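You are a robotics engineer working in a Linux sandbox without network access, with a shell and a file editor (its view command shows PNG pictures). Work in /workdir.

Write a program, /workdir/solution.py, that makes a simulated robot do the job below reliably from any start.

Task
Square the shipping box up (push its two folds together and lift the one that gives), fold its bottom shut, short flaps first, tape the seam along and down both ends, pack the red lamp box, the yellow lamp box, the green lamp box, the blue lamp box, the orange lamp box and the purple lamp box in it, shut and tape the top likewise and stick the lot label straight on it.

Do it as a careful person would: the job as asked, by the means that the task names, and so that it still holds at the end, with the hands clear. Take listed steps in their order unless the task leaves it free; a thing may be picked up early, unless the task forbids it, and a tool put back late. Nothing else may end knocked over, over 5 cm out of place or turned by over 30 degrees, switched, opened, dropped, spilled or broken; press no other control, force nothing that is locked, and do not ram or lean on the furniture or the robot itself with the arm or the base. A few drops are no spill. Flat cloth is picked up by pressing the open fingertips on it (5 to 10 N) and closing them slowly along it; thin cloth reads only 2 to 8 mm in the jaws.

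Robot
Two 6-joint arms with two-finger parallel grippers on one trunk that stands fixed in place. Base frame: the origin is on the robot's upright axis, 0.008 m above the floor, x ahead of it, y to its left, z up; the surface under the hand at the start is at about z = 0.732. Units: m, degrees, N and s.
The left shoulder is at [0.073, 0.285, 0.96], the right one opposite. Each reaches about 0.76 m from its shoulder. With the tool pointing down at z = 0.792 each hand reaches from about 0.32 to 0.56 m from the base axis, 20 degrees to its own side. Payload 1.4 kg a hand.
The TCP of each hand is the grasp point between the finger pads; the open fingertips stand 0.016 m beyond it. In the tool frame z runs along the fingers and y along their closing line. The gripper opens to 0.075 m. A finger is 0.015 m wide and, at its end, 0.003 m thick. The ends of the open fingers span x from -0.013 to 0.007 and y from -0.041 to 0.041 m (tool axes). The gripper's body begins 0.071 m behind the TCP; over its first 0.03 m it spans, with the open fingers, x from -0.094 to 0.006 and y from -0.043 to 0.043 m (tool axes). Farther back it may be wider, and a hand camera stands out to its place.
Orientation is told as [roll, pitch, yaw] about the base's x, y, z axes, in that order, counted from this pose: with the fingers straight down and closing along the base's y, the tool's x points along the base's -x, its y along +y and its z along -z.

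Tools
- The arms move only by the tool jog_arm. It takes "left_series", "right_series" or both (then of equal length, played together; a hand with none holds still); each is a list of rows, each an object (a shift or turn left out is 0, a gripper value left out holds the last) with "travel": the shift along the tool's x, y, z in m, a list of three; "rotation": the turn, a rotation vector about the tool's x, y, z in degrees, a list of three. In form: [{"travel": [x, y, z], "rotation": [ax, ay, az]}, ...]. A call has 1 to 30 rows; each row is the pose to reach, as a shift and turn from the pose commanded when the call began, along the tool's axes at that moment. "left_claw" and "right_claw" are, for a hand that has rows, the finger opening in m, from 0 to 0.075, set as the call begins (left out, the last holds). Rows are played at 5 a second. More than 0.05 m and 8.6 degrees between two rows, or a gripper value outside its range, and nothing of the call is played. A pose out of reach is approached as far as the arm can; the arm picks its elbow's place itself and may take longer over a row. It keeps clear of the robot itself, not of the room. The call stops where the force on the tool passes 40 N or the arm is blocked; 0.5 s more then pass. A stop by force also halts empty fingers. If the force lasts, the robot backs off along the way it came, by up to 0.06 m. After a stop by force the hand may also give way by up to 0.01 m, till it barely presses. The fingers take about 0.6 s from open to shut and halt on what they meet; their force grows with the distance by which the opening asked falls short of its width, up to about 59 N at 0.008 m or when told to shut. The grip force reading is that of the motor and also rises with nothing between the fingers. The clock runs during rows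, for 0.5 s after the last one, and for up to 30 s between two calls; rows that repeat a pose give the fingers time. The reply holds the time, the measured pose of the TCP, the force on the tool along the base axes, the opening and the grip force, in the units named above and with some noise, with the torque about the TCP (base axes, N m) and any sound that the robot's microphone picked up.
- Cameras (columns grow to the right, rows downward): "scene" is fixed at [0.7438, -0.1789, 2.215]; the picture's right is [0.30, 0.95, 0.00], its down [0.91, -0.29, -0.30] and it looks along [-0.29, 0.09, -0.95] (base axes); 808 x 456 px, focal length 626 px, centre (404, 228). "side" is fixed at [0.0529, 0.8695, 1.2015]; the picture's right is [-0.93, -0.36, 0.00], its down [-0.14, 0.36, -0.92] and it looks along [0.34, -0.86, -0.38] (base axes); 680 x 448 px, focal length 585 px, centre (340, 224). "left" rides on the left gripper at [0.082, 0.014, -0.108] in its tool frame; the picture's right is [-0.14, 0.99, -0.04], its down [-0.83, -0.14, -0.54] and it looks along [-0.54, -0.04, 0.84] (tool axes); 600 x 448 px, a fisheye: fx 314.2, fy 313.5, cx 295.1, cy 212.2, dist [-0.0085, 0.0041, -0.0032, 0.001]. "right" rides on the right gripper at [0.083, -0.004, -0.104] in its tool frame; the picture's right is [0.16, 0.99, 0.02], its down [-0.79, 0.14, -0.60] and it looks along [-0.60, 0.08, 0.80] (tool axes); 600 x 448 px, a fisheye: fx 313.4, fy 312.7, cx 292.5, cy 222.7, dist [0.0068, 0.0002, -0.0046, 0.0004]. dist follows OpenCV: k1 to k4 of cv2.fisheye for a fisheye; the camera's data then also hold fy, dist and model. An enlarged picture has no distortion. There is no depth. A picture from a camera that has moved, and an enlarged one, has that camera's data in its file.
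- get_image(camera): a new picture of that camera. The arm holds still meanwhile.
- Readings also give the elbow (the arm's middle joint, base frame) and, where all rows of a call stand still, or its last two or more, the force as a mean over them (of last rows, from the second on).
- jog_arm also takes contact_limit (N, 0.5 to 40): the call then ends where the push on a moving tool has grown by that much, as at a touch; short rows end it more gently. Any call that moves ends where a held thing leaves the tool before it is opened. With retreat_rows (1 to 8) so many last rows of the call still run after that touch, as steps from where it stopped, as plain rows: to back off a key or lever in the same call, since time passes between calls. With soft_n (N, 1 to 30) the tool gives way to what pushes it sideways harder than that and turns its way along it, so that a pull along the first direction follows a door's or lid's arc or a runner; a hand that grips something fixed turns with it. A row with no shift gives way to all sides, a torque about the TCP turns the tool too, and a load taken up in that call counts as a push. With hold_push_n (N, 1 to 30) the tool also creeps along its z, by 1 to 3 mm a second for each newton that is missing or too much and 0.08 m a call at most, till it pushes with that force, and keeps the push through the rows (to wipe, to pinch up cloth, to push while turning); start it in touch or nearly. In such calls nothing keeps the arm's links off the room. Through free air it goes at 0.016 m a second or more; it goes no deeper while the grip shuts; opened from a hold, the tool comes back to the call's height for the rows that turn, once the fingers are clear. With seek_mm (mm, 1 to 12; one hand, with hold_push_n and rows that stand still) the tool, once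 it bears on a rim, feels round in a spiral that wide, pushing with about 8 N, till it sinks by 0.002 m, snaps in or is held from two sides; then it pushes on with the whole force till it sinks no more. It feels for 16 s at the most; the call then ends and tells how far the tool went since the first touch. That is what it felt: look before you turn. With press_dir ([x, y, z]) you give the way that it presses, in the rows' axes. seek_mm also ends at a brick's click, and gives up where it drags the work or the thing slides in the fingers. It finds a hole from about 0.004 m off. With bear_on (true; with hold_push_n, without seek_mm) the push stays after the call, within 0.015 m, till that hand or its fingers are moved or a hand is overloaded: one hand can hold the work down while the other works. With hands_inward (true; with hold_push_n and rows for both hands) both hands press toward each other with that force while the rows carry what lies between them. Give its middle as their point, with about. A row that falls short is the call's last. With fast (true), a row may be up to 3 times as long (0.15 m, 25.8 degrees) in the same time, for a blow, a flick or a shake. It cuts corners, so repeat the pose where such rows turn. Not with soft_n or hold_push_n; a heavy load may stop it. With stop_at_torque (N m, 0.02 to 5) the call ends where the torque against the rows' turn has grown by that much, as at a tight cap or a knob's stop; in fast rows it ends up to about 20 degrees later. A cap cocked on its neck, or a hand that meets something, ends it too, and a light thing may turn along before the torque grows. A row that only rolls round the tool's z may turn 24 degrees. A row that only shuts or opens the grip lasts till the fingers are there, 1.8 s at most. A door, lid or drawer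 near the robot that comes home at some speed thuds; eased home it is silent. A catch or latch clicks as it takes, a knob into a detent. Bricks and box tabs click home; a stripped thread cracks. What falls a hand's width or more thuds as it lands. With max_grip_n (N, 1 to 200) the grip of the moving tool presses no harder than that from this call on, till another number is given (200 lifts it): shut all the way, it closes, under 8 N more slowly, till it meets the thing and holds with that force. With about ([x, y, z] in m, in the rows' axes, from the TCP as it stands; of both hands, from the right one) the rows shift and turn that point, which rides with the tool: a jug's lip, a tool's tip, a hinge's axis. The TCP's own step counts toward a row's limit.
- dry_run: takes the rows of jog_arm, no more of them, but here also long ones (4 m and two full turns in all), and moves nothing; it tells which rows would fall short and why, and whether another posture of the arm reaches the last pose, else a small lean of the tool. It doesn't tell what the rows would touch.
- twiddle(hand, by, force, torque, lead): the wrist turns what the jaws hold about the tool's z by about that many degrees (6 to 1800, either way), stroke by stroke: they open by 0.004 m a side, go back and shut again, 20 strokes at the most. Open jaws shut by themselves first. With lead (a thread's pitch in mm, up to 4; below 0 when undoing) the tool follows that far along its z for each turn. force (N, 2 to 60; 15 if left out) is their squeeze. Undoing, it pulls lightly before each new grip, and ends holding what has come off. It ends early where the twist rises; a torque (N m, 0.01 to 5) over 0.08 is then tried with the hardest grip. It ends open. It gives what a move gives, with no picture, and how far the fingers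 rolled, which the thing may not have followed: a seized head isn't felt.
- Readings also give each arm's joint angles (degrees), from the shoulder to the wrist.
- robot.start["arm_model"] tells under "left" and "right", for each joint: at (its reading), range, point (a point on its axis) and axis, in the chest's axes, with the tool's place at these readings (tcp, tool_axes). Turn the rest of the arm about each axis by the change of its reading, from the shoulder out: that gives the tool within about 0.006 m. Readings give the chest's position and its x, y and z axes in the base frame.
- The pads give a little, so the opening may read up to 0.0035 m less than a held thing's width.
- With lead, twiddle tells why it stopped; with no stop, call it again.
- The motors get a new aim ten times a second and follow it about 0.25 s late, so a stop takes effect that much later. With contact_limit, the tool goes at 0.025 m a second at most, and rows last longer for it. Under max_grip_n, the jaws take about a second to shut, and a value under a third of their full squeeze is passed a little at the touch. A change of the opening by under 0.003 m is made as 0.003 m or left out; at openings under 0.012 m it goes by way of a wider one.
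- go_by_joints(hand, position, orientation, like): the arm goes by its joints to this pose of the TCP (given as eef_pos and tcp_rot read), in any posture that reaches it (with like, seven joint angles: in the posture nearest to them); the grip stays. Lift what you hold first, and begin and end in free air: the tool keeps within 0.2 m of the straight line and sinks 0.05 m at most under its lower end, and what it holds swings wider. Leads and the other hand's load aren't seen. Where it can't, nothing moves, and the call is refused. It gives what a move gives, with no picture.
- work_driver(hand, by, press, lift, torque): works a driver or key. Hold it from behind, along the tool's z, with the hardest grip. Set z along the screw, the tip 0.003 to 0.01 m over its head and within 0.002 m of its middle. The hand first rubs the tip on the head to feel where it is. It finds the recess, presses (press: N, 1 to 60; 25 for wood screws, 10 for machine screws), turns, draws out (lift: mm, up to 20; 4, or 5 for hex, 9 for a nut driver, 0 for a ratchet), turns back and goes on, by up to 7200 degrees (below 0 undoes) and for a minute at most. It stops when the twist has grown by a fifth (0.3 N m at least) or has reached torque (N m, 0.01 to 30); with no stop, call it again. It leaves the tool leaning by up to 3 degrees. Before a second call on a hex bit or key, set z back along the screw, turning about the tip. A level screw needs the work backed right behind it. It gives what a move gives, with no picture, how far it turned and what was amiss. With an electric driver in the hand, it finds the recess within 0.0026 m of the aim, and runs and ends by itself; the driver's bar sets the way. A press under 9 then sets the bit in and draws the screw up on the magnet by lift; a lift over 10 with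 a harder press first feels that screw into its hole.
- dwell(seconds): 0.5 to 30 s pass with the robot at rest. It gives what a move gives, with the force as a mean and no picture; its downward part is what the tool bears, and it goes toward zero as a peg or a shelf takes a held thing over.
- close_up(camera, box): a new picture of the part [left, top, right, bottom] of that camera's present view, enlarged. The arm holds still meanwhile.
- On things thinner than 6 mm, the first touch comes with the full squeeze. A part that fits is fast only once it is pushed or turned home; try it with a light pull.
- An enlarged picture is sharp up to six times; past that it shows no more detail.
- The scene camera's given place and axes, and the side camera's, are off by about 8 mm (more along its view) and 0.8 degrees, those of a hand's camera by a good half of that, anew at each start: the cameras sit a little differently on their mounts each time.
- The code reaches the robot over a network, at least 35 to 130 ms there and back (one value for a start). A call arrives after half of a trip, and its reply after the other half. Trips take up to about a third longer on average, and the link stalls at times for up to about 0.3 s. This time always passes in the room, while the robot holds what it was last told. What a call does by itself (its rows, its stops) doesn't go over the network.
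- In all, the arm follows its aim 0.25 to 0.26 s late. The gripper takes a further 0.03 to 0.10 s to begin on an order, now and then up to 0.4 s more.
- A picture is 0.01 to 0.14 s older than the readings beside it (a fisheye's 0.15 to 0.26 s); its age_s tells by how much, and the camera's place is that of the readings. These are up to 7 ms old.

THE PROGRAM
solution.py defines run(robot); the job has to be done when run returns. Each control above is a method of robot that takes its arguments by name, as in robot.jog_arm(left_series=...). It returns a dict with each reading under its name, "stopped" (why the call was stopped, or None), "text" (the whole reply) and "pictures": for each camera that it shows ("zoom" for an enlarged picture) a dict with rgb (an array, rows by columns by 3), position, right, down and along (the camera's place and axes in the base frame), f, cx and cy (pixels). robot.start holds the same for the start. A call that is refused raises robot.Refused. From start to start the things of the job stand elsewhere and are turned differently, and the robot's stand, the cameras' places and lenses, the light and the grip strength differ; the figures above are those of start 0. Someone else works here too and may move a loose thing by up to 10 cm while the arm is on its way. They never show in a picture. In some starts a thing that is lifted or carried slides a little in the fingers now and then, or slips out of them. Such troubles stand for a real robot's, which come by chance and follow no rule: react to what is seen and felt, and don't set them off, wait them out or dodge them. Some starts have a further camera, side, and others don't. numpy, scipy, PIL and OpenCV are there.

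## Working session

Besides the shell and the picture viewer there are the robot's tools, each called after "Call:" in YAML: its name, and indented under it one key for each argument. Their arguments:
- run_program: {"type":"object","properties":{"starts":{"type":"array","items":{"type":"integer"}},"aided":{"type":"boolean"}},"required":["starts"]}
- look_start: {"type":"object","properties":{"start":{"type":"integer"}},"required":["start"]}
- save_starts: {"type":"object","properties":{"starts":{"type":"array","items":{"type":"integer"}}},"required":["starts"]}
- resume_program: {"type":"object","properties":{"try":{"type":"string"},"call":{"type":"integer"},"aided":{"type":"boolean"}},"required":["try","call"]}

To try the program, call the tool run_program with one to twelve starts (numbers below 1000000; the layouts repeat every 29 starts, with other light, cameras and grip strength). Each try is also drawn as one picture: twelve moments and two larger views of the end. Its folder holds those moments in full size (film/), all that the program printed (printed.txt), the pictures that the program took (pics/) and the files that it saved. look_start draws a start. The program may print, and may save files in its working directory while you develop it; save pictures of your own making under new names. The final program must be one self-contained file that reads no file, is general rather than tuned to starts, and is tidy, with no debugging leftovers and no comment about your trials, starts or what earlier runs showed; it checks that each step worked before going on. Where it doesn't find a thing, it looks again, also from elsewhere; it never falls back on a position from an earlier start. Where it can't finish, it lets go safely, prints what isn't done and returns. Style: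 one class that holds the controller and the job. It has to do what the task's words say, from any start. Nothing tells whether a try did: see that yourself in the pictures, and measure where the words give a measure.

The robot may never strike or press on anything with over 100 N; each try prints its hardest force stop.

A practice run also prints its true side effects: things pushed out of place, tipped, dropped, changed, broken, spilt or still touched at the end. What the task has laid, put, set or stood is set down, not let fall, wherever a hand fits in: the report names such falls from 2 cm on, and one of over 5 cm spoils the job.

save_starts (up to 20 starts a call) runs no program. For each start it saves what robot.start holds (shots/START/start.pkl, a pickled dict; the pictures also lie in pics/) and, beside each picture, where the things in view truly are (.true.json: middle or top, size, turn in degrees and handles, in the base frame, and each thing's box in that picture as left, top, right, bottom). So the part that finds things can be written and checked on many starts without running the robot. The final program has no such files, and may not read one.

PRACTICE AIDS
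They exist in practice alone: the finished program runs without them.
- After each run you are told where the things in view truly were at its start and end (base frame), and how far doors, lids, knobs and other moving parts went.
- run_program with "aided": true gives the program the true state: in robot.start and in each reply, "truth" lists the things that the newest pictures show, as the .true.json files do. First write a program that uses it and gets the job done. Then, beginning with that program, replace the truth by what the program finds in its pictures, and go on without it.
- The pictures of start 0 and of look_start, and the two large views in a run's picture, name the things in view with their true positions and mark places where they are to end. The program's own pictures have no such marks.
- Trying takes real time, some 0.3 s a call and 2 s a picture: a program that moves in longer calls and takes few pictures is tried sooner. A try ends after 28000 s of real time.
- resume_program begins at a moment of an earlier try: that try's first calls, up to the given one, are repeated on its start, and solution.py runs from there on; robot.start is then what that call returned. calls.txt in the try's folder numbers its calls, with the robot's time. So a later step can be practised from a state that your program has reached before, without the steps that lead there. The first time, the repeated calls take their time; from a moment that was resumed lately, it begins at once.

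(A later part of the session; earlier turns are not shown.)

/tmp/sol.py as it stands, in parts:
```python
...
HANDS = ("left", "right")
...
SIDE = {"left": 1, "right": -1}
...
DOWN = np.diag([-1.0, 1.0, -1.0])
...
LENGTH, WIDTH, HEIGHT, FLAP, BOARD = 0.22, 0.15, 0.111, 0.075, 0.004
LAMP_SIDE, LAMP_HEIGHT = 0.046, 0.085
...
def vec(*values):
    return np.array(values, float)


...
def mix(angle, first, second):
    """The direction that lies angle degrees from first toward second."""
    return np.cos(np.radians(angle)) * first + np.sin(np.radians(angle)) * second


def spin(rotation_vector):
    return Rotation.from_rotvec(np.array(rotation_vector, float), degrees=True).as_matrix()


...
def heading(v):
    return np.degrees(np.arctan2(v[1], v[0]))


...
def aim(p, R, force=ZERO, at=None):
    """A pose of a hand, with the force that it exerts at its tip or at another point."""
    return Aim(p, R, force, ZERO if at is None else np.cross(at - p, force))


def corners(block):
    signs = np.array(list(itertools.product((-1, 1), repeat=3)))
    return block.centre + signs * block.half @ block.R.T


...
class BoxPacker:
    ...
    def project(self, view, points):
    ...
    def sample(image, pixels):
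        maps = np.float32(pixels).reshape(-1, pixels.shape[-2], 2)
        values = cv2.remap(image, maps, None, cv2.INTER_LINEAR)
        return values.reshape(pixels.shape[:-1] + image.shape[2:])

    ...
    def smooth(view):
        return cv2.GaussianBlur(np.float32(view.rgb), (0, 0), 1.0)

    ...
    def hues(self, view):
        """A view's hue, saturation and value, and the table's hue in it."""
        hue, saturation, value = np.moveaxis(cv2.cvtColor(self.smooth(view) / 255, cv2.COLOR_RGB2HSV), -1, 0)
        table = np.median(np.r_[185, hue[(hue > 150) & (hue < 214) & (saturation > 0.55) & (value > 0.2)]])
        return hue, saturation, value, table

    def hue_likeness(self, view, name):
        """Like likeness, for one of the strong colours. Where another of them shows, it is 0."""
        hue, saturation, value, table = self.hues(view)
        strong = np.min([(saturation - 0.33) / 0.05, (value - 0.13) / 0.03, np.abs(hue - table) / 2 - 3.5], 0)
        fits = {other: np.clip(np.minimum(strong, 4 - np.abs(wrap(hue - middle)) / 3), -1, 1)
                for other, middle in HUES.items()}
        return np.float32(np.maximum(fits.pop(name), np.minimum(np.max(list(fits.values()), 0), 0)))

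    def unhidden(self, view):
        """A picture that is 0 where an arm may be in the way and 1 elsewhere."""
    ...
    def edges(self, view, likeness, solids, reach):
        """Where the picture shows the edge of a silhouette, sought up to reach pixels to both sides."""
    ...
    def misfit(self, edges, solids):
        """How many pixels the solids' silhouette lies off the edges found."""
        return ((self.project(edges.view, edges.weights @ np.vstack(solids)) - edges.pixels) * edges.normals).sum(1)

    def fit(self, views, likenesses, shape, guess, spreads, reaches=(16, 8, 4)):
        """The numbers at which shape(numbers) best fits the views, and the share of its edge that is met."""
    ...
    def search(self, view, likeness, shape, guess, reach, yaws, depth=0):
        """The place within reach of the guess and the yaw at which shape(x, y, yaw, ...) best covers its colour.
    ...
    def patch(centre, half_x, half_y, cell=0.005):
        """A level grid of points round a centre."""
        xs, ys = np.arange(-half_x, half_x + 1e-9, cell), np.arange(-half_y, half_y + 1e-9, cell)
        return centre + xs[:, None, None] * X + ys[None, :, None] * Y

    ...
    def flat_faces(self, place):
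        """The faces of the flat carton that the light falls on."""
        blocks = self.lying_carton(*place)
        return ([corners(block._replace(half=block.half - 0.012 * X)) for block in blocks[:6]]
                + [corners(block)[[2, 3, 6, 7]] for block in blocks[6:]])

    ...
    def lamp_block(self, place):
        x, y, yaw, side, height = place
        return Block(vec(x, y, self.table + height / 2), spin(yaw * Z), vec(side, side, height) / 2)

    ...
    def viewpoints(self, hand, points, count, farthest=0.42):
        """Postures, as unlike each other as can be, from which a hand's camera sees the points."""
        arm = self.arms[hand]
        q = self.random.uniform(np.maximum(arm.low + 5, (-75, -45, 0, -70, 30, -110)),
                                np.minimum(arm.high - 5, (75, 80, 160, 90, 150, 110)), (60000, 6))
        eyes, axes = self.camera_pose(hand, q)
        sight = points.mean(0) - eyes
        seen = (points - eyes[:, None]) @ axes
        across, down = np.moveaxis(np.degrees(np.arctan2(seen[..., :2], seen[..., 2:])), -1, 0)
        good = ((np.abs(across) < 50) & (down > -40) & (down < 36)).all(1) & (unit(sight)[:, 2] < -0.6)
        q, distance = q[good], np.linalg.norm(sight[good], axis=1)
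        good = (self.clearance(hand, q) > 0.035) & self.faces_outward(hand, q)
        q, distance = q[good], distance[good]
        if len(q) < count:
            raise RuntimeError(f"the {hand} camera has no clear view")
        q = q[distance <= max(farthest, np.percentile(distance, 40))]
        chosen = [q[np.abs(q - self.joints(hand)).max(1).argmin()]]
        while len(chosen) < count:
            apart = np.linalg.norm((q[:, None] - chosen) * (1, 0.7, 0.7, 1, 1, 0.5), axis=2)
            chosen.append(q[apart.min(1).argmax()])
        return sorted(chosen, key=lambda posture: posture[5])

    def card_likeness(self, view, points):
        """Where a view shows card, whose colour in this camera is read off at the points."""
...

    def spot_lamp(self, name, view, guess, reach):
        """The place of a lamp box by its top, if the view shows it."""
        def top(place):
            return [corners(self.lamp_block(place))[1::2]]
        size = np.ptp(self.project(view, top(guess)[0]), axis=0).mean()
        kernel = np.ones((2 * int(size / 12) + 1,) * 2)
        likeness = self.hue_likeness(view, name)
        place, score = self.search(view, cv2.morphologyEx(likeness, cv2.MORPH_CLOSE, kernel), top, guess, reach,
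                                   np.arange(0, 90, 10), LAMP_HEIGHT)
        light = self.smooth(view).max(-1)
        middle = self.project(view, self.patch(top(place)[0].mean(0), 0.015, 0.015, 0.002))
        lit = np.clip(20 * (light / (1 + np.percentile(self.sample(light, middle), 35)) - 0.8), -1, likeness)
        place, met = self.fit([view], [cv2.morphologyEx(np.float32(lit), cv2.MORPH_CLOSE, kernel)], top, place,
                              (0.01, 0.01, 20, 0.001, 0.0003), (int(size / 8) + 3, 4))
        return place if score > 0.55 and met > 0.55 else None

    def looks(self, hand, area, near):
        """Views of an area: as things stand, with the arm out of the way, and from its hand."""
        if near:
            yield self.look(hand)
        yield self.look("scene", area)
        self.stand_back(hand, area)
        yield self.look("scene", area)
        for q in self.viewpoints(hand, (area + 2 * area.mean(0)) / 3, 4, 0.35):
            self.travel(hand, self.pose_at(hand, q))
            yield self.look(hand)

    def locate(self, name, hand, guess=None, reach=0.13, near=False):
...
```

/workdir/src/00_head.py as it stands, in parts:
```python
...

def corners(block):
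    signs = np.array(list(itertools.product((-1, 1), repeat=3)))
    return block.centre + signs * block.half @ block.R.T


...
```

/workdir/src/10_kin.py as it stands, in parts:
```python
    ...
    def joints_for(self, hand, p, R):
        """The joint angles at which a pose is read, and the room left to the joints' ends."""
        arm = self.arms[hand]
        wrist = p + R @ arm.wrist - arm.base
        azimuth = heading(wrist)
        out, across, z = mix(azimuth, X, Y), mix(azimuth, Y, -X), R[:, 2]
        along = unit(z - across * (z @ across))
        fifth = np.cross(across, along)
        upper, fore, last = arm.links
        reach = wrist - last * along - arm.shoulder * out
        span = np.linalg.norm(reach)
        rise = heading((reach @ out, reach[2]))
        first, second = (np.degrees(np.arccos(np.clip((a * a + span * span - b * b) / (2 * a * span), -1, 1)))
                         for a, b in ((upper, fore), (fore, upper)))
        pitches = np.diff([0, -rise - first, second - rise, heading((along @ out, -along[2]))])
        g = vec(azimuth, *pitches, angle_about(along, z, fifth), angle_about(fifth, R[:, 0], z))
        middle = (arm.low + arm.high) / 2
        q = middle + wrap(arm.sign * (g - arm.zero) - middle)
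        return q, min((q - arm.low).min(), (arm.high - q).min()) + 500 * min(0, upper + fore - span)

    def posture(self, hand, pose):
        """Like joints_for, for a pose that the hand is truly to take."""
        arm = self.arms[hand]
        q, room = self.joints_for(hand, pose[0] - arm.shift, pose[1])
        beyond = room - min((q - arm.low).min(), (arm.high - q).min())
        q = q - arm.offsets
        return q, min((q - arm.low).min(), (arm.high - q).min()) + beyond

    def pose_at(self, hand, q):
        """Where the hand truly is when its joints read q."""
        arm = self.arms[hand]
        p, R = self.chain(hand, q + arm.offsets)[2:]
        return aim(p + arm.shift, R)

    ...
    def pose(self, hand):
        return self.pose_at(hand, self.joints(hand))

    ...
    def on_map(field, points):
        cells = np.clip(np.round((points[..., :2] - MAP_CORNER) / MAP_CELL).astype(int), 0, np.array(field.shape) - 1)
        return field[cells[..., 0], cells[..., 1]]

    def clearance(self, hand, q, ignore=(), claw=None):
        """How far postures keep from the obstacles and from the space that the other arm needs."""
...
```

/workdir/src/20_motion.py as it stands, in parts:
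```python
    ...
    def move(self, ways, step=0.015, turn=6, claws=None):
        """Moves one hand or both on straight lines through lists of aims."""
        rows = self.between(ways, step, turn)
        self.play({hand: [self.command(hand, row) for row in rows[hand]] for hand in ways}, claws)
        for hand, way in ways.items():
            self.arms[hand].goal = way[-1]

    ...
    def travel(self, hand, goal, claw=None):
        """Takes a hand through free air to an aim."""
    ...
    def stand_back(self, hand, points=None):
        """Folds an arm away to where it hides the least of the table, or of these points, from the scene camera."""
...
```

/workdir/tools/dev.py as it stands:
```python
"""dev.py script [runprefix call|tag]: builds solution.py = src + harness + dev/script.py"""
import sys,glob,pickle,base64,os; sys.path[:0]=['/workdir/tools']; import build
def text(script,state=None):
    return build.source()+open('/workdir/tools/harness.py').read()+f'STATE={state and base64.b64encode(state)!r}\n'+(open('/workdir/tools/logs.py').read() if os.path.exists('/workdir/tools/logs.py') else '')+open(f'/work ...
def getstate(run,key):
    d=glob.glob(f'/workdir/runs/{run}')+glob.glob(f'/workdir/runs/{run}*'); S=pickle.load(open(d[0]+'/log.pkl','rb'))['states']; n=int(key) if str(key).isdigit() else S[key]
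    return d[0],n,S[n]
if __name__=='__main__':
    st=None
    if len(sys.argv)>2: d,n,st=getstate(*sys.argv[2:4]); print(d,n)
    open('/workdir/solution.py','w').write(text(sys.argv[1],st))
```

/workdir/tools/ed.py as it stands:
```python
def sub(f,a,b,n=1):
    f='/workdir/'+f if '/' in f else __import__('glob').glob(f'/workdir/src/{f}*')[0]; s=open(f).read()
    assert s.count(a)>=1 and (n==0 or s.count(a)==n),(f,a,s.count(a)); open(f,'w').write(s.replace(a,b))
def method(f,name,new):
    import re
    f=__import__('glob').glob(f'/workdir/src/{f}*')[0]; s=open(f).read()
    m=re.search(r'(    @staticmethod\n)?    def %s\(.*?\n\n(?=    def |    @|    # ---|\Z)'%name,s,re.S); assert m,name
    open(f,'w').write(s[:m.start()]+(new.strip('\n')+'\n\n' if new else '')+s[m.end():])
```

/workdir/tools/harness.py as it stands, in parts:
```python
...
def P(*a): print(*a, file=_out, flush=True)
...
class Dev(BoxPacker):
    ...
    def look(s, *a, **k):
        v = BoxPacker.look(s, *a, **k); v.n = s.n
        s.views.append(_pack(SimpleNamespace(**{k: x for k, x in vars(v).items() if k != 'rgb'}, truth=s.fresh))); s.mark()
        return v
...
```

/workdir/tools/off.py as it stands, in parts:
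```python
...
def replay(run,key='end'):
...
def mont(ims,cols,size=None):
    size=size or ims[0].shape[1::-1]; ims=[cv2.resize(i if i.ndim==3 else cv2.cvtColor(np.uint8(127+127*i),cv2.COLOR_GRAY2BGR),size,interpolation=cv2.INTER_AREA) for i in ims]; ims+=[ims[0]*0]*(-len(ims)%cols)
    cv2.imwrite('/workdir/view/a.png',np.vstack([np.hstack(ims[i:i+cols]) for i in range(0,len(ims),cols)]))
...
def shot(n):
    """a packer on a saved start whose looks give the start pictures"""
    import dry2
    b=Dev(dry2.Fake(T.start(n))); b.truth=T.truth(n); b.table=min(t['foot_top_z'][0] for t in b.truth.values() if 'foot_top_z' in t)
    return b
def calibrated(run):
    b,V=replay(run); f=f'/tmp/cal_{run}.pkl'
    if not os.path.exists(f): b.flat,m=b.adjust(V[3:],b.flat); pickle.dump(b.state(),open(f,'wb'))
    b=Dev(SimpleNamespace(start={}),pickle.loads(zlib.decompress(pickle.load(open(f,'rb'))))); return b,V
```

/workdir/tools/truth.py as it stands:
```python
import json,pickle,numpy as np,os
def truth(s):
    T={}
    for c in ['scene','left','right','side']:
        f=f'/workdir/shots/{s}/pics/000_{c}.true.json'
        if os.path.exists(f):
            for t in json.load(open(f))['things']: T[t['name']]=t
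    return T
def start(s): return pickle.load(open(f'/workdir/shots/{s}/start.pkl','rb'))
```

Call:
run_program:
  starts: [0,8,12,24]
  aided: true

```text
start 0: the program ran to its end; ended at 88 s after 67 calls; force stops 0; side effects: none; picture: runs/076_start0/film.png
truly, at the start (base frame, m): shipping box middle [0.376, 0.024, 0.733], turned -95.0 degrees; red lamp box middle [0.451, -0.425, 0.774], turned 109.0 degrees; shipping box inside top [0.327, 0.028, 0.81], turned -95.0 degrees; yellow lamp box middle [0.371, -0.567, 0.774], turned -118.0 degrees; green lamp box middle [0.291, -0.366, 0.774], turned -100.0 degrees; blue lamp box middle [0.374, -0.293, 0.774], turned -75.0 degrees; orange lamp box middle [0.566, -0.272, 0.774], turned 73.0 degrees; purple lamp box middle [0.455, -0.336, 0.774], turned -155.0 degrees; lot label middle [0.386, 0.468, 0.806], turned -91.0 degrees; shipping box front bottom flap middle [0.283, 0.032, 0.733], turned to 0.0 degrees (shut 90.0, open 0.0); shipping box left bottom flap middle [0.289, 0.066, 0.74], turned to 0.0 degrees (shut 90.0, open 0.0); shipping box back bottom flap middle [0.271, -0.118, 0.742], turned to 0.0 degrees (shut 90.0, open 0.0); shipping box left wall middle [0.379, 0.059, 0.74], turned to 2.0 degrees (shut 90.0, open 0.0); shipping box back wall middle [0.364, -0.125, 0.742], turned to 178.0 degrees (shut 90.0, open 0.0); shipping box right bottom flap middle [0.272, -0.153, 0.736], turned to -0.0 degrees (shut 90.0, open 0.0); shipping box right wall middle [0.361, -0.16, 0.736], turned to 2.0 degrees (shut 90.0, open 0.0)
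truly, at the end (base frame, m): shipping box middle [0.376, 0.024, 0.733], turned -95.0 degrees; red lamp box middle [0.451, -0.425, 0.774], turned 109.0 degrees; shipping box inside top [0.327, 0.028, 0.81], turned -95.0 degrees; yellow lamp box middle [0.371, -0.567, 0.774], turned -118.0 degrees; green lamp box middle [0.291, -0.366, 0.774], turned -100.0 degrees; blue lamp box middle [0.374, -0.293, 0.774], turned -75.0 degrees; orange lamp box middle [0.566, -0.272, 0.774], turned 73.0 degrees; purple lamp box middle [0.455, -0.336, 0.774], turned -155.0 degrees; lot label middle [0.386, 0.468, 0.806], turned -91.0 degrees; shipping box right bottom flap middle [0.272, -0.153, 0.736], turned to -0.0 degrees (shut 90.0, open 0.0); shipping box back bottom flap middle [0.271, -0.118, 0.742], turned to 0.0 degrees (shut 90.0, open 0.0); shipping box back wall middle [0.364, -0.125, 0.742], turned to 178.0 degrees (shut 90.0, open 0.0); label feeder middle [0.424, 0.467, 0.769], turned -91.0 degrees; shipping box back top flap middle [0.458, -0.133, 0.742], turned to 0.0 degrees (shut 90.0, open 0.0); shipping box front bottom flap middle [0.283, 0.032, 0.733], turned to 0.0 degrees (shut 90.0, open 0.0); blue tape gun middle [0.518, 0.265, 0.76], turned 50.0 degrees
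truly, parts that move: shipping box front bottom flap turns from 90 (shut) to 0 (open) degrees: 0 at the start, 0 to 0 on the way, 0 at the end; shipping box left bottom flap turns from 90 (shut) to 0 (open) degrees: 0 at the start, 0 to 0 on the way, 0 at the end; shipping box back bottom flap turns from 90 (shut) to 0 (open) degrees: 0 at the start, 0 to 0 on the way, 0 at the end; shipping box left wall turns from 90 (shut) to 0 (open) degrees: 2 at the start, 2 to 2 on the way, 2 at the end; shipping box back wall turns from 90 (shut) to 0 (open) degrees: 178 at the start, 178 to 178 on the way, 178 at the end; shipping box right bottom flap turns from 90 (shut) to 0 (open) degrees: -0 at the start, -0 to -0 on the way, -0 at the end; shipping box right wall turns from 90 (shut) to 0 (open) degrees: 2 at the start, 2 to 2 on the way, 2 at the end; shipping box back top flap turns from 90 (shut) to 0 (open) degrees: 0 at the start, 0 to 0 on the way, 0 at the end

start 8: the program ran to its end; ended at 83 s after 67 calls; force stops 0; side effects: none; picture: runs/076_start8/film.png
truly, at the start (base frame, m): shipping box middle [0.373, 0.03, 0.749], turned -80.0 degrees; red lamp box middle [0.353, -0.513, 0.789], turned -118.0 degrees; shipping box inside top [0.325, 0.021, 0.826], turned -80.0 degrees; yellow lamp box middle [0.393, -0.33, 0.789], turned 113.0 degrees; green lamp box middle [0.431, -0.46, 0.789], turned 86.0 degrees; blue lamp box middle [0.522, -0.24, 0.789], turned 10.0 degrees; orange lamp box middle [0.321, -0.31, 0.789], turned -175.0 degrees; purple lamp box middle [0.564, -0.349, 0.789], turned 174.0 degrees; lot label middle [0.443, 0.488, 0.822], turned -97.0 degrees; shipping box left bottom flap middle [0.279, 0.049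, 0.755], turned to 0.0 degrees (shut 90.0, open 0.0); shipping box front bottom flap middle [0.281, 0.014, 0.749], turned to 0.0 degrees (shut 90.0, open 0.0); shipping box left wall middle [0.368, 0.064, 0.755], turned to 2.0 degrees (shut 90.0, open 0.0); shipping box back bottom flap middle [0.306, -0.134, 0.758], turned to 0.0 degrees (shut 90.0, open 0.0); shipping box back wall middle [0.399, -0.118, 0.758], turned to 178.0 degrees (shut 90.0, open 0.0); shipping box left top flap middle [0.456, 0.08, 0.755], turned to 0.0 degrees (shut 90.0, open 0.0); shipping box front top flap middle [0.466, 0.046, 0.749], turned to 0.0 degrees (shut 90.0, open 0.0)
truly, at the end (base frame, m): shipping box middle [0.373, 0.03, 0.749], turned -80.0 degrees; red lamp box middle [0.353, -0.513, 0.789], turned -118.0 degrees; shipping box inside top [0.325, 0.021, 0.826], turned -80.0 degrees; yellow lamp box middle [0.393, -0.33, 0.789], turned 113.0 degrees; green lamp box middle [0.431, -0.46, 0.789], turned 86.0 degrees; blue lamp box middle [0.522, -0.24, 0.789], turned 10.0 degrees; orange lamp box middle [0.321, -0.31, 0.789], turned -175.0 degrees; purple lamp box middle [0.564, -0.349, 0.789], turned 174.0 degrees; lot label middle [0.443, 0.488, 0.822], turned -97.0 degrees; shipping box right bottom flap middle [0.316, -0.168, 0.752], turned to -0.0 degrees (shut 90.0, open 0.0); shipping box back bottom flap middle [0.306, -0.134, 0.758], turned to 0.0 degrees (shut 90.0, open 0.0); blue tape gun middle [0.455, 0.321, 0.776], turned -5.0 degrees; label feeder middle [0.481, 0.484, 0.785], turned -97.0 degrees; shipping box back wall middle [0.399, -0.118, 0.758], turned to 178.0 degrees (shut 90.0, open 0.0); shipping box front bottom flap middle [0.281, 0.014,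 0.749], turned to 0.0 degrees (shut 90.0, open 0.0); shipping box back top flap middle [0.491, -0.102, 0.758], turned to 0.0 degrees (shut 90.0, open 0.0)
truly, parts that move: shipping box left bottom flap turns from 90 (shut) to 0 (open) degrees: 0 at the start, 0 to 0 on the way, 0 at the end; shipping box front bottom flap turns from 90 (shut) to 0 (open) degrees: 0 at the start, 0 to 0 on the way, 0 at the end; shipping box left wall turns from 90 (shut) to 0 (open) degrees: 2 at the start, 2 to 2 on the way, 2 at the end; shipping box back bottom flap turns from 90 (shut) to 0 (open) degrees: 0 at the start, 0 to 0 on the way, 0 at the end; shipping box back wall turns from 90 (shut) to 0 (open) degrees: 178 at the start, 178 to 178 on the way, 178 at the end; shipping box left top flap turns from 90 (shut) to 0 (open) degrees: 0 at the start, 0 to 0 on the way, 0 at the end; shipping box front top flap turns from 90 (shut) to 0 (open) degrees: 0 at the start, 0 to 0 on the way, 0 at the end; shipping box back top flap turns from 90 (shut) to 0 (open) degrees: 0 at the start, 0 to 0 on the way, 0 at the end

start 12: the program ran to its end; ended at 123 s after 76 calls; force stops 0; side effects: none; picture: runs/076_start12/film.png
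truly, at the start (base frame, m): shipping box middle [0.465, 0.079, 0.735], turned -85.0 degrees; red lamp box middle [0.315, -0.213, 0.776], turned 60.0 degrees; shipping box inside top [0.416, 0.074, 0.812], turned -85.0 degrees; yellow lamp box middle [0.327, -0.452, 0.776], turned -15.0 degrees; green lamp box middle [0.514, -0.405, 0.776], turned 123.0 degrees; blue lamp box middle [0.414, -0.378, 0.776], turned -27.0 degrees; orange lamp box middle [0.525, -0.317, 0.776], turned -42.0 degrees; purple lamp box middle [0.426, -0.268, 0.776], turned -40.0 degrees; lot label middle [0.468, 0.44, 0.809], turned -95.0 degrees; shipping box left bottom flap middle [0.373, 0.106, 0.742], turned to 0.0 degrees (shut 90.0, open 0.0); shipping box front bottom flap middle [0.372, 0.07, 0.735], turned to 0.0 degrees (shut 90.0, open 0.0); shipping box back bottom flap middle [0.385, -0.079, 0.744], turned to 0.0 degrees (shut 90.0, open 0.0); shipping box left wall middle [0.462, 0.114, 0.742], turned to 2.0 degrees (shut 90.0, open 0.0); shipping box right bottom flap middle [0.393, -0.113, 0.738], turned to -0.0 degrees (shut 90.0, open 0.0); shipping box back wall middle [0.479, -0.07, 0.744], turned to 178.0 degrees (shut 90.0, open 0.0); packing tape roll middle [0.503, -0.576, 0.757], turned -43.0 degrees
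truly, at the end (base frame, m): shipping box middle [0.465, 0.079, 0.735], turned -85.0 degrees; red lamp box middle [0.315, -0.213, 0.776], turned 60.0 degrees; shipping box inside top [0.416, 0.074, 0.812], turned -85.0 degrees; yellow lamp box middle [0.327, -0.452, 0.776], turned -15.0 degrees; green lamp box middle [0.514, -0.405, 0.776], turned 123.0 degrees; blue lamp box middle [0.414, -0.378, 0.776], turned -27.0 degrees; orange lamp box middle [0.525, -0.317, 0.776], turned -42.0 degrees; purple lamp box middle [0.426, -0.268, 0.776], turned -40.0 degrees; lot label middle [0.468, 0.44, 0.809], turned -95.0 degrees; shipping box back bottom flap middle [0.385, -0.079, 0.744], turned to 0.0 degrees (shut 90.0, open 0.0); shipping box back wall middle [0.479, -0.07, 0.744], turned to 178.0 degrees (shut 90.0, open 0.0); shipping box back top flap middle [0.572, -0.062, 0.744], turned to 0.0 degrees (shut 90.0, open 0.0); shipping box front bottom flap middle [0.372, 0.07, 0.735], turned to 0.0 degrees (shut 90.0, open 0.0); shipping box left bottom flap middle [0.373, 0.106, 0.742], turned to 0.0 degrees (shut 90.0, open 0.0); shipping box left wall middle [0.462, 0.114, 0.742], turned to 2.0 degrees (shut 90.0, open 0.0); shipping box front top flap middle [0.559, 0.087, 0.735], turned to 0.0 degrees (shut 90.0, open 0.0)
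truly, parts that move: shipping box left bottom flap turns from 90 (shut) to 0 (open) degrees: 0 at the start, 0 to 0 on the way, 0 at the end; shipping box front bottom flap turns from 90 (shut) to 0 (open) degrees: 0 at the start, 0 to 0 on the way, 0 at the end; shipping box back bottom flap turns from 90 (shut) to 0 (open) degrees: 0 at the start, 0 to 0 on the way, 0 at the end; shipping box left wall turns from 90 (shut) to 0 (open) degrees: 2 at the start, 2 to 2 on the way, 2 at the end; shipping box right bottom flap turns from 90 (shut) to 0 (open) degrees: -0 at the start, -0 to -0 on the way, -0 at the end; shipping box back wall turns from 90 (shut) to 0 (open) degrees: 178 at the start, 178 to 178 on the way, 178 at the end; shipping box left top flap turns from 90 (shut) to 0 (open) degrees: 0 at the start, 0 to 0 on the way, 0 at the end; shipping box front top flap turns from 90 (shut) to 0 (open) degrees: 0 at the start, 0 to 0 on the way, 0 at the end

start 24: the program ran to its end; ended at 86 s after 67 calls; force stops 0; side effects: none; picture: runs/076_start24/film.png
truly, at the start (base frame, m): red lamp box middle [0.529, -0.314, 0.791], turned 161.0 degrees; shipping box inside top [0.366, 0.076, 0.826], turned -56.0 degrees; yellow lamp box middle [0.328, -0.182, 0.791], turned -52.0 degrees; green lamp box middle [0.443, -0.212, 0.791], turned -85.0 degrees; blue lamp box middle [0.44, -0.333, 0.791], turned -79.0 degrees; orange lamp box middle [0.356, -0.468, 0.791], turned 104.0 degrees; purple lamp box middle [0.333, -0.292, 0.791], turned -156.0 degrees; lot label middle [0.44, 0.53, 0.822], turned -79.0 degrees; shipping box left bottom flap middle [0.313, 0.083, 0.756], turned to 0.0 degrees (shut 90.0, open 0.0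); shipping box front bottom flap middle [0.329, 0.051, 0.749], turned to 0.0 degrees (shut 90.0, open 0.0); shipping box left wall middle [0.388, 0.133, 0.756], turned to 2.0 degrees (shut 90.0, open 0.0); shipping box back bottom flap middle [0.413, -0.073, 0.758], turned to 0.0 degrees (shut 90.0, open 0.0); shipping box right bottom flap middle [0.436, -0.1, 0.752], turned to -0.0 degrees (shut 90.0, open 0.0); shipping box back wall middle [0.491, -0.021, 0.758], turned to 178.0 degrees (shut 90.0, open 0.0); shipping box left top flap middle [0.462, 0.183, 0.756], turned to 0.0 degrees (shut 90.0, open 0.0); shipping box front top flap middle [0.485, 0.156, 0.749], turned to 0.0 degrees (shut 90.0, open 0.0)
truly, at the end (base frame, m): red lamp box middle [0.529, -0.314, 0.791], turned 161.0 degrees; shipping box inside top [0.366, 0.076, 0.826], turned -56.0 degrees; yellow lamp box middle [0.328, -0.182, 0.791], turned -52.0 degrees; green lamp box middle [0.443, -0.212, 0.791], turned -85.0 degrees; blue lamp box middle [0.44, -0.333, 0.791], turned -79.0 degrees; orange lamp box middle [0.356, -0.468, 0.791], turned 104.0 degrees; purple lamp box middle [0.333, -0.292, 0.791], turned -156.0 degrees; lot label middle [0.44, 0.53, 0.822], turned -79.0 degrees; blue tape gun middle [0.428, 0.375, 0.776], turned 1.0 degrees; label feeder middle [0.477, 0.538, 0.785], turned -79.0 degrees; shipping box back bottom flap middle [0.413, -0.073, 0.758], turned to 0.0 degrees (shut 90.0, open 0.0); shipping box right bottom flap middle [0.436, -0.1, 0.752], turned to -0.0 degrees (shut 90.0, open 0.0); shipping box left wall middle [0.388, 0.133, 0.756], turned to 2.0 degrees (shut 90.0, open 0.0); shipping box left top flap middle [0.462, 0.183, 0.756], turned to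 0.0 degrees (shut 90.0, open 0.0); shipping box left bottom flap middle [0.313, 0.083, 0.756], turned to 0.0 degrees (shut 90.0, open 0.0)
truly, parts that move: shipping box left bottom flap turns from 90 (shut) to 0 (open) degrees: 0 at the start, 0 to 0 on the way, 0 at the end; shipping box front bottom flap turns from 90 (shut) to 0 (open) degrees: 0 at the start, 0 to 0 on the way, 0 at the end; shipping box left wall turns from 90 (shut) to 0 (open) degrees: 2 at the start, 2 to 2 on the way, 2 at the end; shipping box back bottom flap turns from 90 (shut) to 0 (open) degrees: 0 at the start, 0 to 0 on the way, 0 at the end; shipping box right bottom flap turns from 90 (shut) to 0 (open) degrees: -0 at the start, -0 to -0 on the way, -0 at the end; shipping box back wall turns from 90 (shut) to 0 (open) degrees: 178 at the start, 178 to 178 on the way, 178 at the end; shipping box left top flap turns from 90 (shut) to 0 (open) degrees: 0 at the start, 0 to 0 on the way, 0 at the end; shipping box front top flap turns from 90 (shut) to 0 (open) degrees: 0 at the start, 0 to 0 on the way, 0 at the end
```

```bash
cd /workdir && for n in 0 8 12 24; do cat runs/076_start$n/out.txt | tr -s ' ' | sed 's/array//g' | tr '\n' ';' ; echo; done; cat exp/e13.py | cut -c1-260
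```

```text
== [67] t=78.0 surveyed;table 0.7378 0.731;carton [ 0.371 0.023 -94.299] (([-5., -1.]), np.float64(0.7));gun [ 0.513 0.233 50.038] None;label [ 0.381 0.465 -90.519 0.075] (([-5., -3.]), np.float64(0.5));red [ 0.446 -0.424 18.521 0.046 0.085] (([-5., 1.]), np.float64(-0.5));yellow [ 0.367 -0.566 62.133 0.046 0.085] (([-4., 1.]), np.float64(0.1));green [ 0.288 -0.366 80.735 0.046 0.085] (([-3., 0.]), np.float64(0.7));blue [ 0.37 -0.294 13.875 0.046 0.085] (([-4., -1.]), np.float64(-1.1));orange [ 0.561 -0.273 73.428 0.046 0.085] (([-5., -1.]), np.float64(0.4));purple [ 0.45 -0.337 24.99 0.045 0.085] (([-5., -1.]), np.float64(-0.0));== [67] t=78.0 end;
== [67] t=74.0 surveyed;table 0.7512 0.747;carton [ 0.372 0.029 -80.46 ] (([-1., -1.]), np.float64(-0.5));gun [ 0.431 0.303 -5.081] None;label [ 0.444 0.485 -96.688 0.075] (([ 1., -3.]), np.float64(0.3));red [ 0.35 -0.509 61.424 0.047 0.085] (([-3., 4.]), np.float64(-0.6));yellow [ 0.391 -0.328 22.877 0.047 0.085] (([-2., 2.]), np.float64(-0.1));green [ 0.428 -0.457 -3.957 0.046 0.085] (([-3., 3.]), np.float64(0.0));blue [ 0.52 -0.237 9.325 0.047 0.085] (([-2., 3.]), np.float64(-0.7));orange [ 0.319 -0.307 5.178 0.047 0.085] (([-2., 3.]), np.float64(0.2));purple [ 0.56 -0.347 84.006 0.047 0.085] (([-4., 2.]), np.float64(0.0));== [67] t=74.0 end;
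ABORT Traceback (most recent call last):; File "solution.py", line 978, in run; try: main(s); ~~~~^^^; File "solution.py", line 983, in main; s.survey(); s.mark('surveyed'); ~~~~~~~~^^; File "solution.py", line 905, in survey; self.locate(name, "right", vec(0.5, -0.34, 0, LAMP_SIDE, LAMP_HEIGHT), 0.3); ~~~~~~~~~~~^^^^^^^^^^^^^^^^^^^^^^^^^^^^^^^^^^^^^^^^^^^^^^^^^^^^^^^^^^^^^^^^; File "solution.py", line 855, in locate; raise RuntimeError(f"the {name}{' lamp box' * (name in HUES)} isn't to be seen");RuntimeError: the red lamp box isn't to be seen;;== [76] t=123.2 end;
== [67] t=76.4 surveyed;table 0.7497 0.747;carton [ 0.405 0.107 -56.089] (([-2., 4.]), np.float64(-0.1));gun [0.403 0.357 0.76 ] None;label [ 0.438 0.532 -78.349 0.075] (([-2., 2.]), np.float64(0.7));red [ 0.528 -0.309 70.813 0.046 0.085] (([-1., 5.]), np.float64(-0.2));yellow [ 0.328 -0.177 38.567 0.046 0.085] (([-0., 5.]), np.float64(0.6));green [ 0.442 -0.207 5.704 0.046 0.085] (([-1., 5.]), np.float64(0.7));blue [ 0.44 -0.327 10.958 0.046 0.085] (([-0., 6.]), np.float64(-0.0));orange [ 0.357 -0.46 12.992 0.046 0.085] (([1., 8.]), np.float64(-1.0));purple [ 0.333 -0.287 24.329 0.046 0.085] (([-0., 5.]), np.float64(0.3));== [67] t=76.4 end;
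def run(robot):
    b=Bot(robot); T=0.733
    yaw=-88; u=cs(yaw,X,Y); a=np.cross(Z,u); K=V(0.472,0.0565,0.888)-0.0555*a   # crease of the upper flap
    def hand(K,yaw,pitch,back=0.028,skew=12,side=0.0):
        u=cs(yaw,X,Y); a=np.cross(Z,u); d=cs(-pitch,a,Z)
        return tip(K-back*d+side*u,frame(cs(skew,d,u),np.cross(u,d)))
    def look(): b.zoom('side',V(0.44,0.03,0.87),0.4); short(b)
    l,r=b.cmd['left'],b.cmd['right']
    b.move(left=[(l[0]+V(0,0.03,0.2),l[1])],right=[(V(0.33,-0.3,0.95),rpy(0,-10,0))],claw={'left':0.05})
    b.move(left=jway(b,'left',*hand(K+0.08*Z,yaw,25,0.1)))
    b.move(left=[hand(K-0.075*a,yaw,15)]); look()
    b.move(left=[hand(K,yaw,15)],step=0.015); look()
    b.grip('left',0); look()
    yaw2=-55; a2=np.cross(Z,cs(yaw2,X,Y)); E=V(0.42,0.03,T)-0.075*a2
    def Kof(phi): return E+0.239*cs(phi+38.9,-a2,Z)
    b.move(left=[hand(K+0.07*Z,yaw,55),hand(Kof(48)+0.03*Z,yaw2,95)],step=0.012,turn=6); look()
    b.move(left=[hand(Kof(p),yaw2,np.interp(p,[55,90],[95,90])) for p in(60,70)],step=0.01,turn=5); look(); b.move(left=[hand(Kof(p),yaw2,90) for p in(80,90)],step=0.01,turn=5); look()
    b.grip('left',0.04); b.move(left=[hand(Kof(90),yaw2,90,0.11)]); look()
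    b.save()
```

```bash
cd /workdir && cat > /tmp/c7.py <<'EOF'
from off import *
b,V=replay('076_start12'); ims=[]
t=b.truth['red lamp box']
for v in V[-5:]:
    px=b.project(v,b.patch(vec(*t['centre'][:2],t['foot_top_z'][1]),.02,.02)); h,s,val,_=b.hues(v); print(np.median(b.sample(v.rgb,px).reshape(-1,3),0),np.median(b.sample(s,px)),b.sample(b.unhidden(v),px).mean())
    ims.append((v.rgb[...,::-1]*(.5+.5*b.unhidden(v))[...,None]).astype(np.uint8))
mont(ims,5,(396,280))
EOF
./py /tmp/c7.py
```

```text
[187. 127. 122.] 0.3256197 1.0
[0. 0. 0.] 0.0 0.0
[148.  66.  67.] 0.42501807 0.36019483
[105.  58.  59.] 0.35338274 0.58834875
[70. 21. 21.] 0.69990253 0.8599537
```

View /workdir/view/a.png

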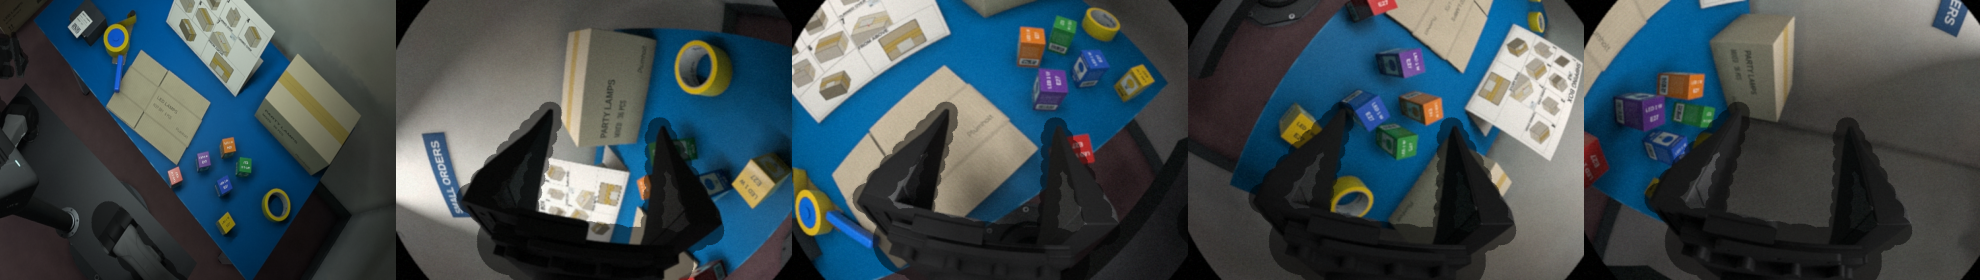

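```bash
cd /workdir && ./py - <<'EOF'
from ed import *
sub('30','def hue_likeness(self, view, name):','def hue_likeness(self, view, name, palest=0.33):')
sub('30','(saturation - 0.33) / 0.05','(saturation - palest) / 0.05')
method('40','spot_lamp','''
    def spot_lamp(self, name, view, guess, reach):
        """The place of a lamp box by its top, which glare may make pale."""
        def top(place):
            return [corners(self.lamp_block(place))[1::2]]
        size = min(150, np.ptp(self.project(view, top(guess)[0]), axis=0).mean())
        kernel, light = np.ones((2 * int(size / 12) + 1,) * 2), self.smooth(view).max(-1)
        for palest in (0.33, 0.2):
            likeness = self.hue_likeness(view, name, palest)
            place, score = self.search(view, cv2.morphologyEx(likeness, cv2.MORPH_CLOSE, kernel), top, guess, reach,
                                       np.arange(0, 90, 10), LAMP_HEIGHT)
            middle = self.project(view, self.patch(top(place)[0].mean(0), 0.015, 0.015, 0.002))
            lit = np.clip(20 * (light / (1 + np.percentile(self.sample(light, middle), 35)) - 0.8), -1, likeness)
            place, met = self.fit([view], [cv2.morphologyEx(np.float32(lit), cv2.MORPH_CLOSE, kernel)], top, place,
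                                  (0.01, 0.01, 20, 0.001, 0.0003), (int(size / 8) + 3, 4))
            if score > 0.55 and met > 0.55:
                return place
        return None
''')
sub('40','''        for q in self.viewpoints(hand, (area + 2 * area.mean(0)) / 3, 4, 0.35):
            self.travel(hand, self.pose_at(hand, q))
            yield self.look(hand)
''','''        for middle in area[[12, 6, 8, 18, 16]]:
            for q in self.viewpoints(hand, middle + (area - area.mean(0)) / 4, 2, 0.35):
                self.travel(hand, self.pose_at(hand, q))
                yield self.look(hand)
''')
sub('38','''            raise RuntimeError(f"the {hand} camera has no clear view")''','''            return q''')
EOF
cat > /tmp/c7.py <<'EOF'
from off import *
b,V=replay('076_start12'); print(b.spot_lamp('red',V[-5],vec(.5,-.34,0,.046,.085),.3))
b,V=calibrated('075_start23'); print(b.spot_lamp('yellow',V[2],vec(.5,-.34,0,.046,.085),.3),b.truth['yellow lamp box']['centre'])
for n in (0,8,12,24):
    b,V=replay(f'076_start{n}'); print(n,b.table,b.camera_errors['scene'])
    for h in HANDS: print(' ',b.arms[h].offsets.round(2),b.arms[h].shift,b.camera_errors[h])
EOF
./py /tmp/c7.py
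```

```text
[ 0.3139 -0.2126 59.6063  0.0458  0.085 ]
[ 0.4159 -0.119  16.2851  0.0457  0.085 ] [0.415, -0.121, 0.792]
0 0.7377841791820038 [-0.0064 -0.009   0.0143 -0.163   0.89    0.6578]
  [-0.41  1.01 -0.23 -3.65 -1.9  -1.34] [-0.0164  0.004   0.0035] [-0.0009  0.001   0.0026  0.3151 -0.064   0.0868]
  [ 0.03  0.11  0.33  1.14 -0.42 -2.71] [ 0.0075 -0.0007  0.0046] [ 0.0034  0.0058 -0.0013  0.0105  0.1641 -0.0985]
8 0.7511843418757272 [ 0.0025 -0.004   0.0036 -0.388  -0.6854  0.1284]
  [ 0.34  0.37  0.04 -0.75  1.24  0.11] [-0.003  -0.0003 -0.0005] [-0.0023  0.0009 -0.0009  0.0217 -0.3874 -0.1979]
  [ 0.19 -0.18 -0.21  2.6   0.89  3.19] [ 0.0107 -0.002  -0.0007] [-0.     -0.0019 -0.0054 -0.9385 -0.3233 -0.2584]
12 0.737168771664856 [ 0.0044  0.0031  0.0132 -0.4123  0.2089 -0.1901]
  [-0.03  0.24 -0.34  1.79 -0.53  3.77] [ 0.0069  0.005  -0.0008] [ 0.0025 -0.0022 -0.0064 -0.7471 -0.0882 -0.2153]
  [ 0.07 -0.19  0.41  0.12  1.27  1.  ] [0.0019 0.0026 0.0001] [ 0.0056 -0.0038  0.0013 -0.157   0.0477 -0.0799]
24 0.7497276949140341 [-0.0082 -0.0007 -0.0076 -0.3914  0.6779 -0.093 ]
  [ 0.21  0.49  0.45 -0.98  1.22  2.56] [-0.001   0.0037  0.0034] [-0.0009  0.0069 -0.0029  0.0219 -0.1786 -0.0188]
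  [ 0.54  0.46  0.6   1.06  2.13 -5.08] [0.0078 0.0037 0.0048] [-0.0002 -0.0047  0.0046  0.3132  0.008  -0.2522]
```

```bash
cd /workdir && cat >> src/10_kin.py <<'EOF'
    def ease(self, hand, aims, ignore=(), claw=None):
        """How well a hand can take these aims: 1 with room to spare, below 0 where it can't."""
        room = min(self.room(hand, goal) for goal in aims)
        if room < -15:
            return room / 5
        gap = self.clearance(hand, np.array([self.posture(hand, goal)[0] for goal in aims]), ignore, claw).min()
        return min(1, room / 8) / 2 + min(1, gap / 0.015) / 2 + min(0, room / 8, gap / 0.008)

EOF
cat >> src/38_calib.py <<'EOF'
    def feel_table(self, hand):
        """Sets the fingertips on a bare spot of the table, and so finds their true height."""
        spots = self.patch(vec(0.42, 0.2 * SIDE[hand], self.table), 0.14, 0.34, 0.02).reshape(-1, 3)
        spots = spots[self.on_map(self.inland, spots) > 0.025]
        touch = max((aim(spot, spin((heading(spot - self.arms[hand].base) + roll) * Z) @ DOWN)
                     for spot in spots for roll in (-80, 0, 80)),
                    key=lambda goal: self.ease(hand, [goal], ["table"], 0) - abs(goal.p[1]))
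        self.travel(hand, shifted(touch, 0.04 * Z), 0)
        self.move({hand: [shifted(touch, -0.015 * Z)]}, 0.008)
        error = self.pose(hand).p[2] - self.table
        self.move({hand: [shifted(touch, 0.06 * Z)]})
        if abs(error) > 0.011:
            raise RuntimeError("the table isn't felt where it is seen")
        return error

EOF
./py - <<'EOF'
from ed import *
sub('00','def corners(block):','''def shifted(goal, by):
    """An aim that lies by this much from another, without its force."""
    return aim(goal.p + by, goal.R)


def corners(block):''')
EOF
cat > dev/d3.py <<'EOF'
def main(s):
    for h in HANDS:
        P(h,s.feel_table(h),s.pose(h).p); s.stand_back(h)
EOF
./py tools/dev.py d3 076_start0 surveyed; tail -3 runs/076_start0/calls.txt | cut -c1-150
```

```text
/workdir/runs/076_start0 67
65 87.1 s close_up
66 87.4 s close_up
67 87.7 s get_image
```

Call:
resume_program:
  try: "076_start0"
  call: 67
  aided: true

```text
start 0: the program ran to its end; ended at 114 s after 8 calls; force stops 0; side effects: none; picture: runs/077_start0/film.png
truly, at the start (base frame, m): shipping box middle [0.376, 0.024, 0.733], turned -95.0 degrees; red lamp box middle [0.451, -0.425, 0.774], turned 109.0 degrees; shipping box inside top [0.327, 0.028, 0.81], turned -95.0 degrees; yellow lamp box middle [0.371, -0.567, 0.774], turned -118.0 degrees; green lamp box middle [0.291, -0.366, 0.774], turned -100.0 degrees; blue lamp box middle [0.374, -0.293, 0.774], turned -75.0 degrees; orange lamp box middle [0.566, -0.272, 0.774], turned 73.0 degrees; purple lamp box middle [0.455, -0.336, 0.774], turned -155.0 degrees; lot label middle [0.386, 0.468, 0.806], turned -91.0 degrees; shipping box front bottom flap middle [0.283, 0.032, 0.733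], turned to 0.0 degrees (shut 90.0, open 0.0); shipping box left bottom flap middle [0.289, 0.066, 0.74], turned to 0.0 degrees (shut 90.0, open 0.0); shipping box back bottom flap middle [0.271, -0.118, 0.742], turned to 0.0 degrees (shut 90.0, open 0.0); shipping box left wall middle [0.379, 0.059, 0.74], turned to 2.0 degrees (shut 90.0, open 0.0); shipping box back wall middle [0.364, -0.125, 0.742], turned to 178.0 degrees (shut 90.0, open 0.0); shipping box right bottom flap middle [0.272, -0.153, 0.736], turned to -0.0 degrees (shut 90.0, open 0.0); shipping box right wall middle [0.361, -0.16, 0.736], turned to 2.0 degrees (shut 90.0, open 0.0)
truly, at the end (base frame, m): shipping box middle [0.376, 0.024, 0.733], turned -95.0 degrees; red lamp box middle [0.451, -0.425, 0.774], turned 109.0 degrees; shipping box inside top [0.327, 0.028, 0.81], turned -95.0 degrees; yellow lamp box middle [0.371, -0.567, 0.774], turned -118.0 degrees; green lamp box middle [0.291, -0.366, 0.774], turned -100.0 degrees; blue lamp box middle [0.374, -0.293, 0.774], turned -75.0 degrees; orange lamp box middle [0.566, -0.272, 0.774], turned 73.0 degrees; purple lamp box middle [0.455, -0.336, 0.774], turned -155.0 degrees; lot label middle [0.386, 0.468, 0.806], turned -91.0 degrees; shipping box right bottom flap middle [0.272, -0.153, 0.736], turned to -0.0 degrees (shut 90.0, open 0.0); shipping box back bottom flap middle [0.271, -0.118, 0.742], turned to 0.0 degrees (shut 90.0, open 0.0); shipping box back wall middle [0.364, -0.125, 0.742], turned to 178.0 degrees (shut 90.0, open 0.0); label feeder middle [0.424, 0.467, 0.769], turned -91.0 degrees; shipping box back top flap middle [0.458, -0.133, 0.742], turned to 0.0 degrees (shut 90.0, open 0.0); shipping box front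 bottom flap middle [0.283, 0.032, 0.733], turned to 0.0 degrees (shut 90.0, open 0.0); blue tape gun middle [0.518, 0.265, 0.76], turned 50.0 degrees
truly, parts that move: shipping box front bottom flap turns from 90 (shut) to 0 (open) degrees: 0 at the start, 0 to 0 on the way, 0 at the end; shipping box left bottom flap turns from 90 (shut) to 0 (open) degrees: 0 at the start, 0 to 0 on the way, 0 at the end; shipping box back bottom flap turns from 90 (shut) to 0 (open) degrees: 0 at the start, 0 to 0 on the way, 0 at the end; shipping box left wall turns from 90 (shut) to 0 (open) degrees: 2 at the start, 2 to 2 on the way, 2 at the end; shipping box back wall turns from 90 (shut) to 0 (open) degrees: 178 at the start, 178 to 178 on the way, 178 at the end; shipping box right bottom flap turns from 90 (shut) to 0 (open) degrees: -0 at the start, -0 to -0 on the way, -0 at the end; shipping box right wall turns from 90 (shut) to 0 (open) degrees: 2 at the start, 2 to 2 on the way, 2 at the end; shipping box back top flap turns from 90 (shut) to 0 (open) degrees: 0 at the start, 0 to 0 on the way, 0 at the end
```

```bash
cd /workdir && cat runs/077_start0/out.txt; cat runs/077_start0/calls.txt | tail -9; ls runs/077_start0/pics | head
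```

```text
left -0.010756844942896637 [0.5187 0.1396 0.7922]
right -0.002347439720202238 [ 0.5186 -0.0594  0.7934]
== [75] t=113.8 end
67 87.7 s get_image
68 93.8 s jog_arm
69 95.8 s jog_arm
70 97.4 s jog_arm
71 100.9 s jog_arm
72 107.1 s jog_arm
73 109.1 s jog_arm
74 110.8 s jog_arm
75 113.8 s jog_arm
081_scene.json
081_scene.png
```

```bash
cd /workdir && cat > /tmp/c8.py <<'EOF'
from off import *
b,V=replay('076_start0'); ims=[]
H=[v for v in V if v.camera in HANDS][:16]; pl=b.places['carton']; S=b.flat_faces(pl)
middle = b.patch(vec(*pl[:2], b.table) + WIDTH / 2 * mix(pl[2], X, Y), 0.08, 0.1)
for v in H:
    L=b.card_likeness(v,middle); e=b.edges(v,L,S,4); m=b.misfit(e,S); print(v.camera,v.q.round(),len(m),e.sought,m.mean().round(2),m.std().round(2))
    im=v.rgb[...,::-1].copy()
    for p,n,x in zip(e.pixels,e.normals,m): cv2.line(im,tuple(np.int32(p).tolist()),tuple(np.int32(p-n*x*15).tolist()),(0,0,255))
    ims.append(im)
mont(ims[:12],4,(495,370))
EOF
./py /tmp/c8.py
```

```text
left [  36.   16.  106.   43.   96. -107.] 139 141 -0.45 1.23
left [ 26.  -0. 138. -13.  78. -91.] 130 138 -1.35 1.94
left [ 33.  46.  51.  75.  74. -76.] 161 162 -0.15 1.55
left [ 20. -21. 133.  44.  72.  26.] 153 153 -0.0 1.73
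left [24. 35. 66. 75. 40. 83.] 146 166 -0.29 1.63
left [  0. -26. 139.  74.  34. 100.] 138 139 0.01 1.45
left [ 30.  13. 105.  22.  61. 102.] 141 142 -0.04 1.88
left [  4. -14. 154. -17.  31. 104.] 141 143 -0.11 1.8
right [   7.  -26.  149.   10.   55. -109.] 161 160 -1.16 0.97
right [  55.  -11.  143.   -2.  133. -106.] 129 134 0.14 1.1
right [ 57.  44.  64.  81. 128. -73.] 87 96 -0.8 1.1
right [ 69.  -7. 135.  55. 145. -21.] 89 105 0.39 1.12
right [  4.   5. 110.  72.  83.   7.] 152 154 0.14 1.5
right [ -7. -17. 157.   7.  32.  90.] 152 142 0.11 1.28
right [ 60. -29. 133.  40.  97.  93.] 162 164 0.83 1.61
right [-23. -19. 139.  79.  37. 106.] 153 152 -0.38 1.03
```

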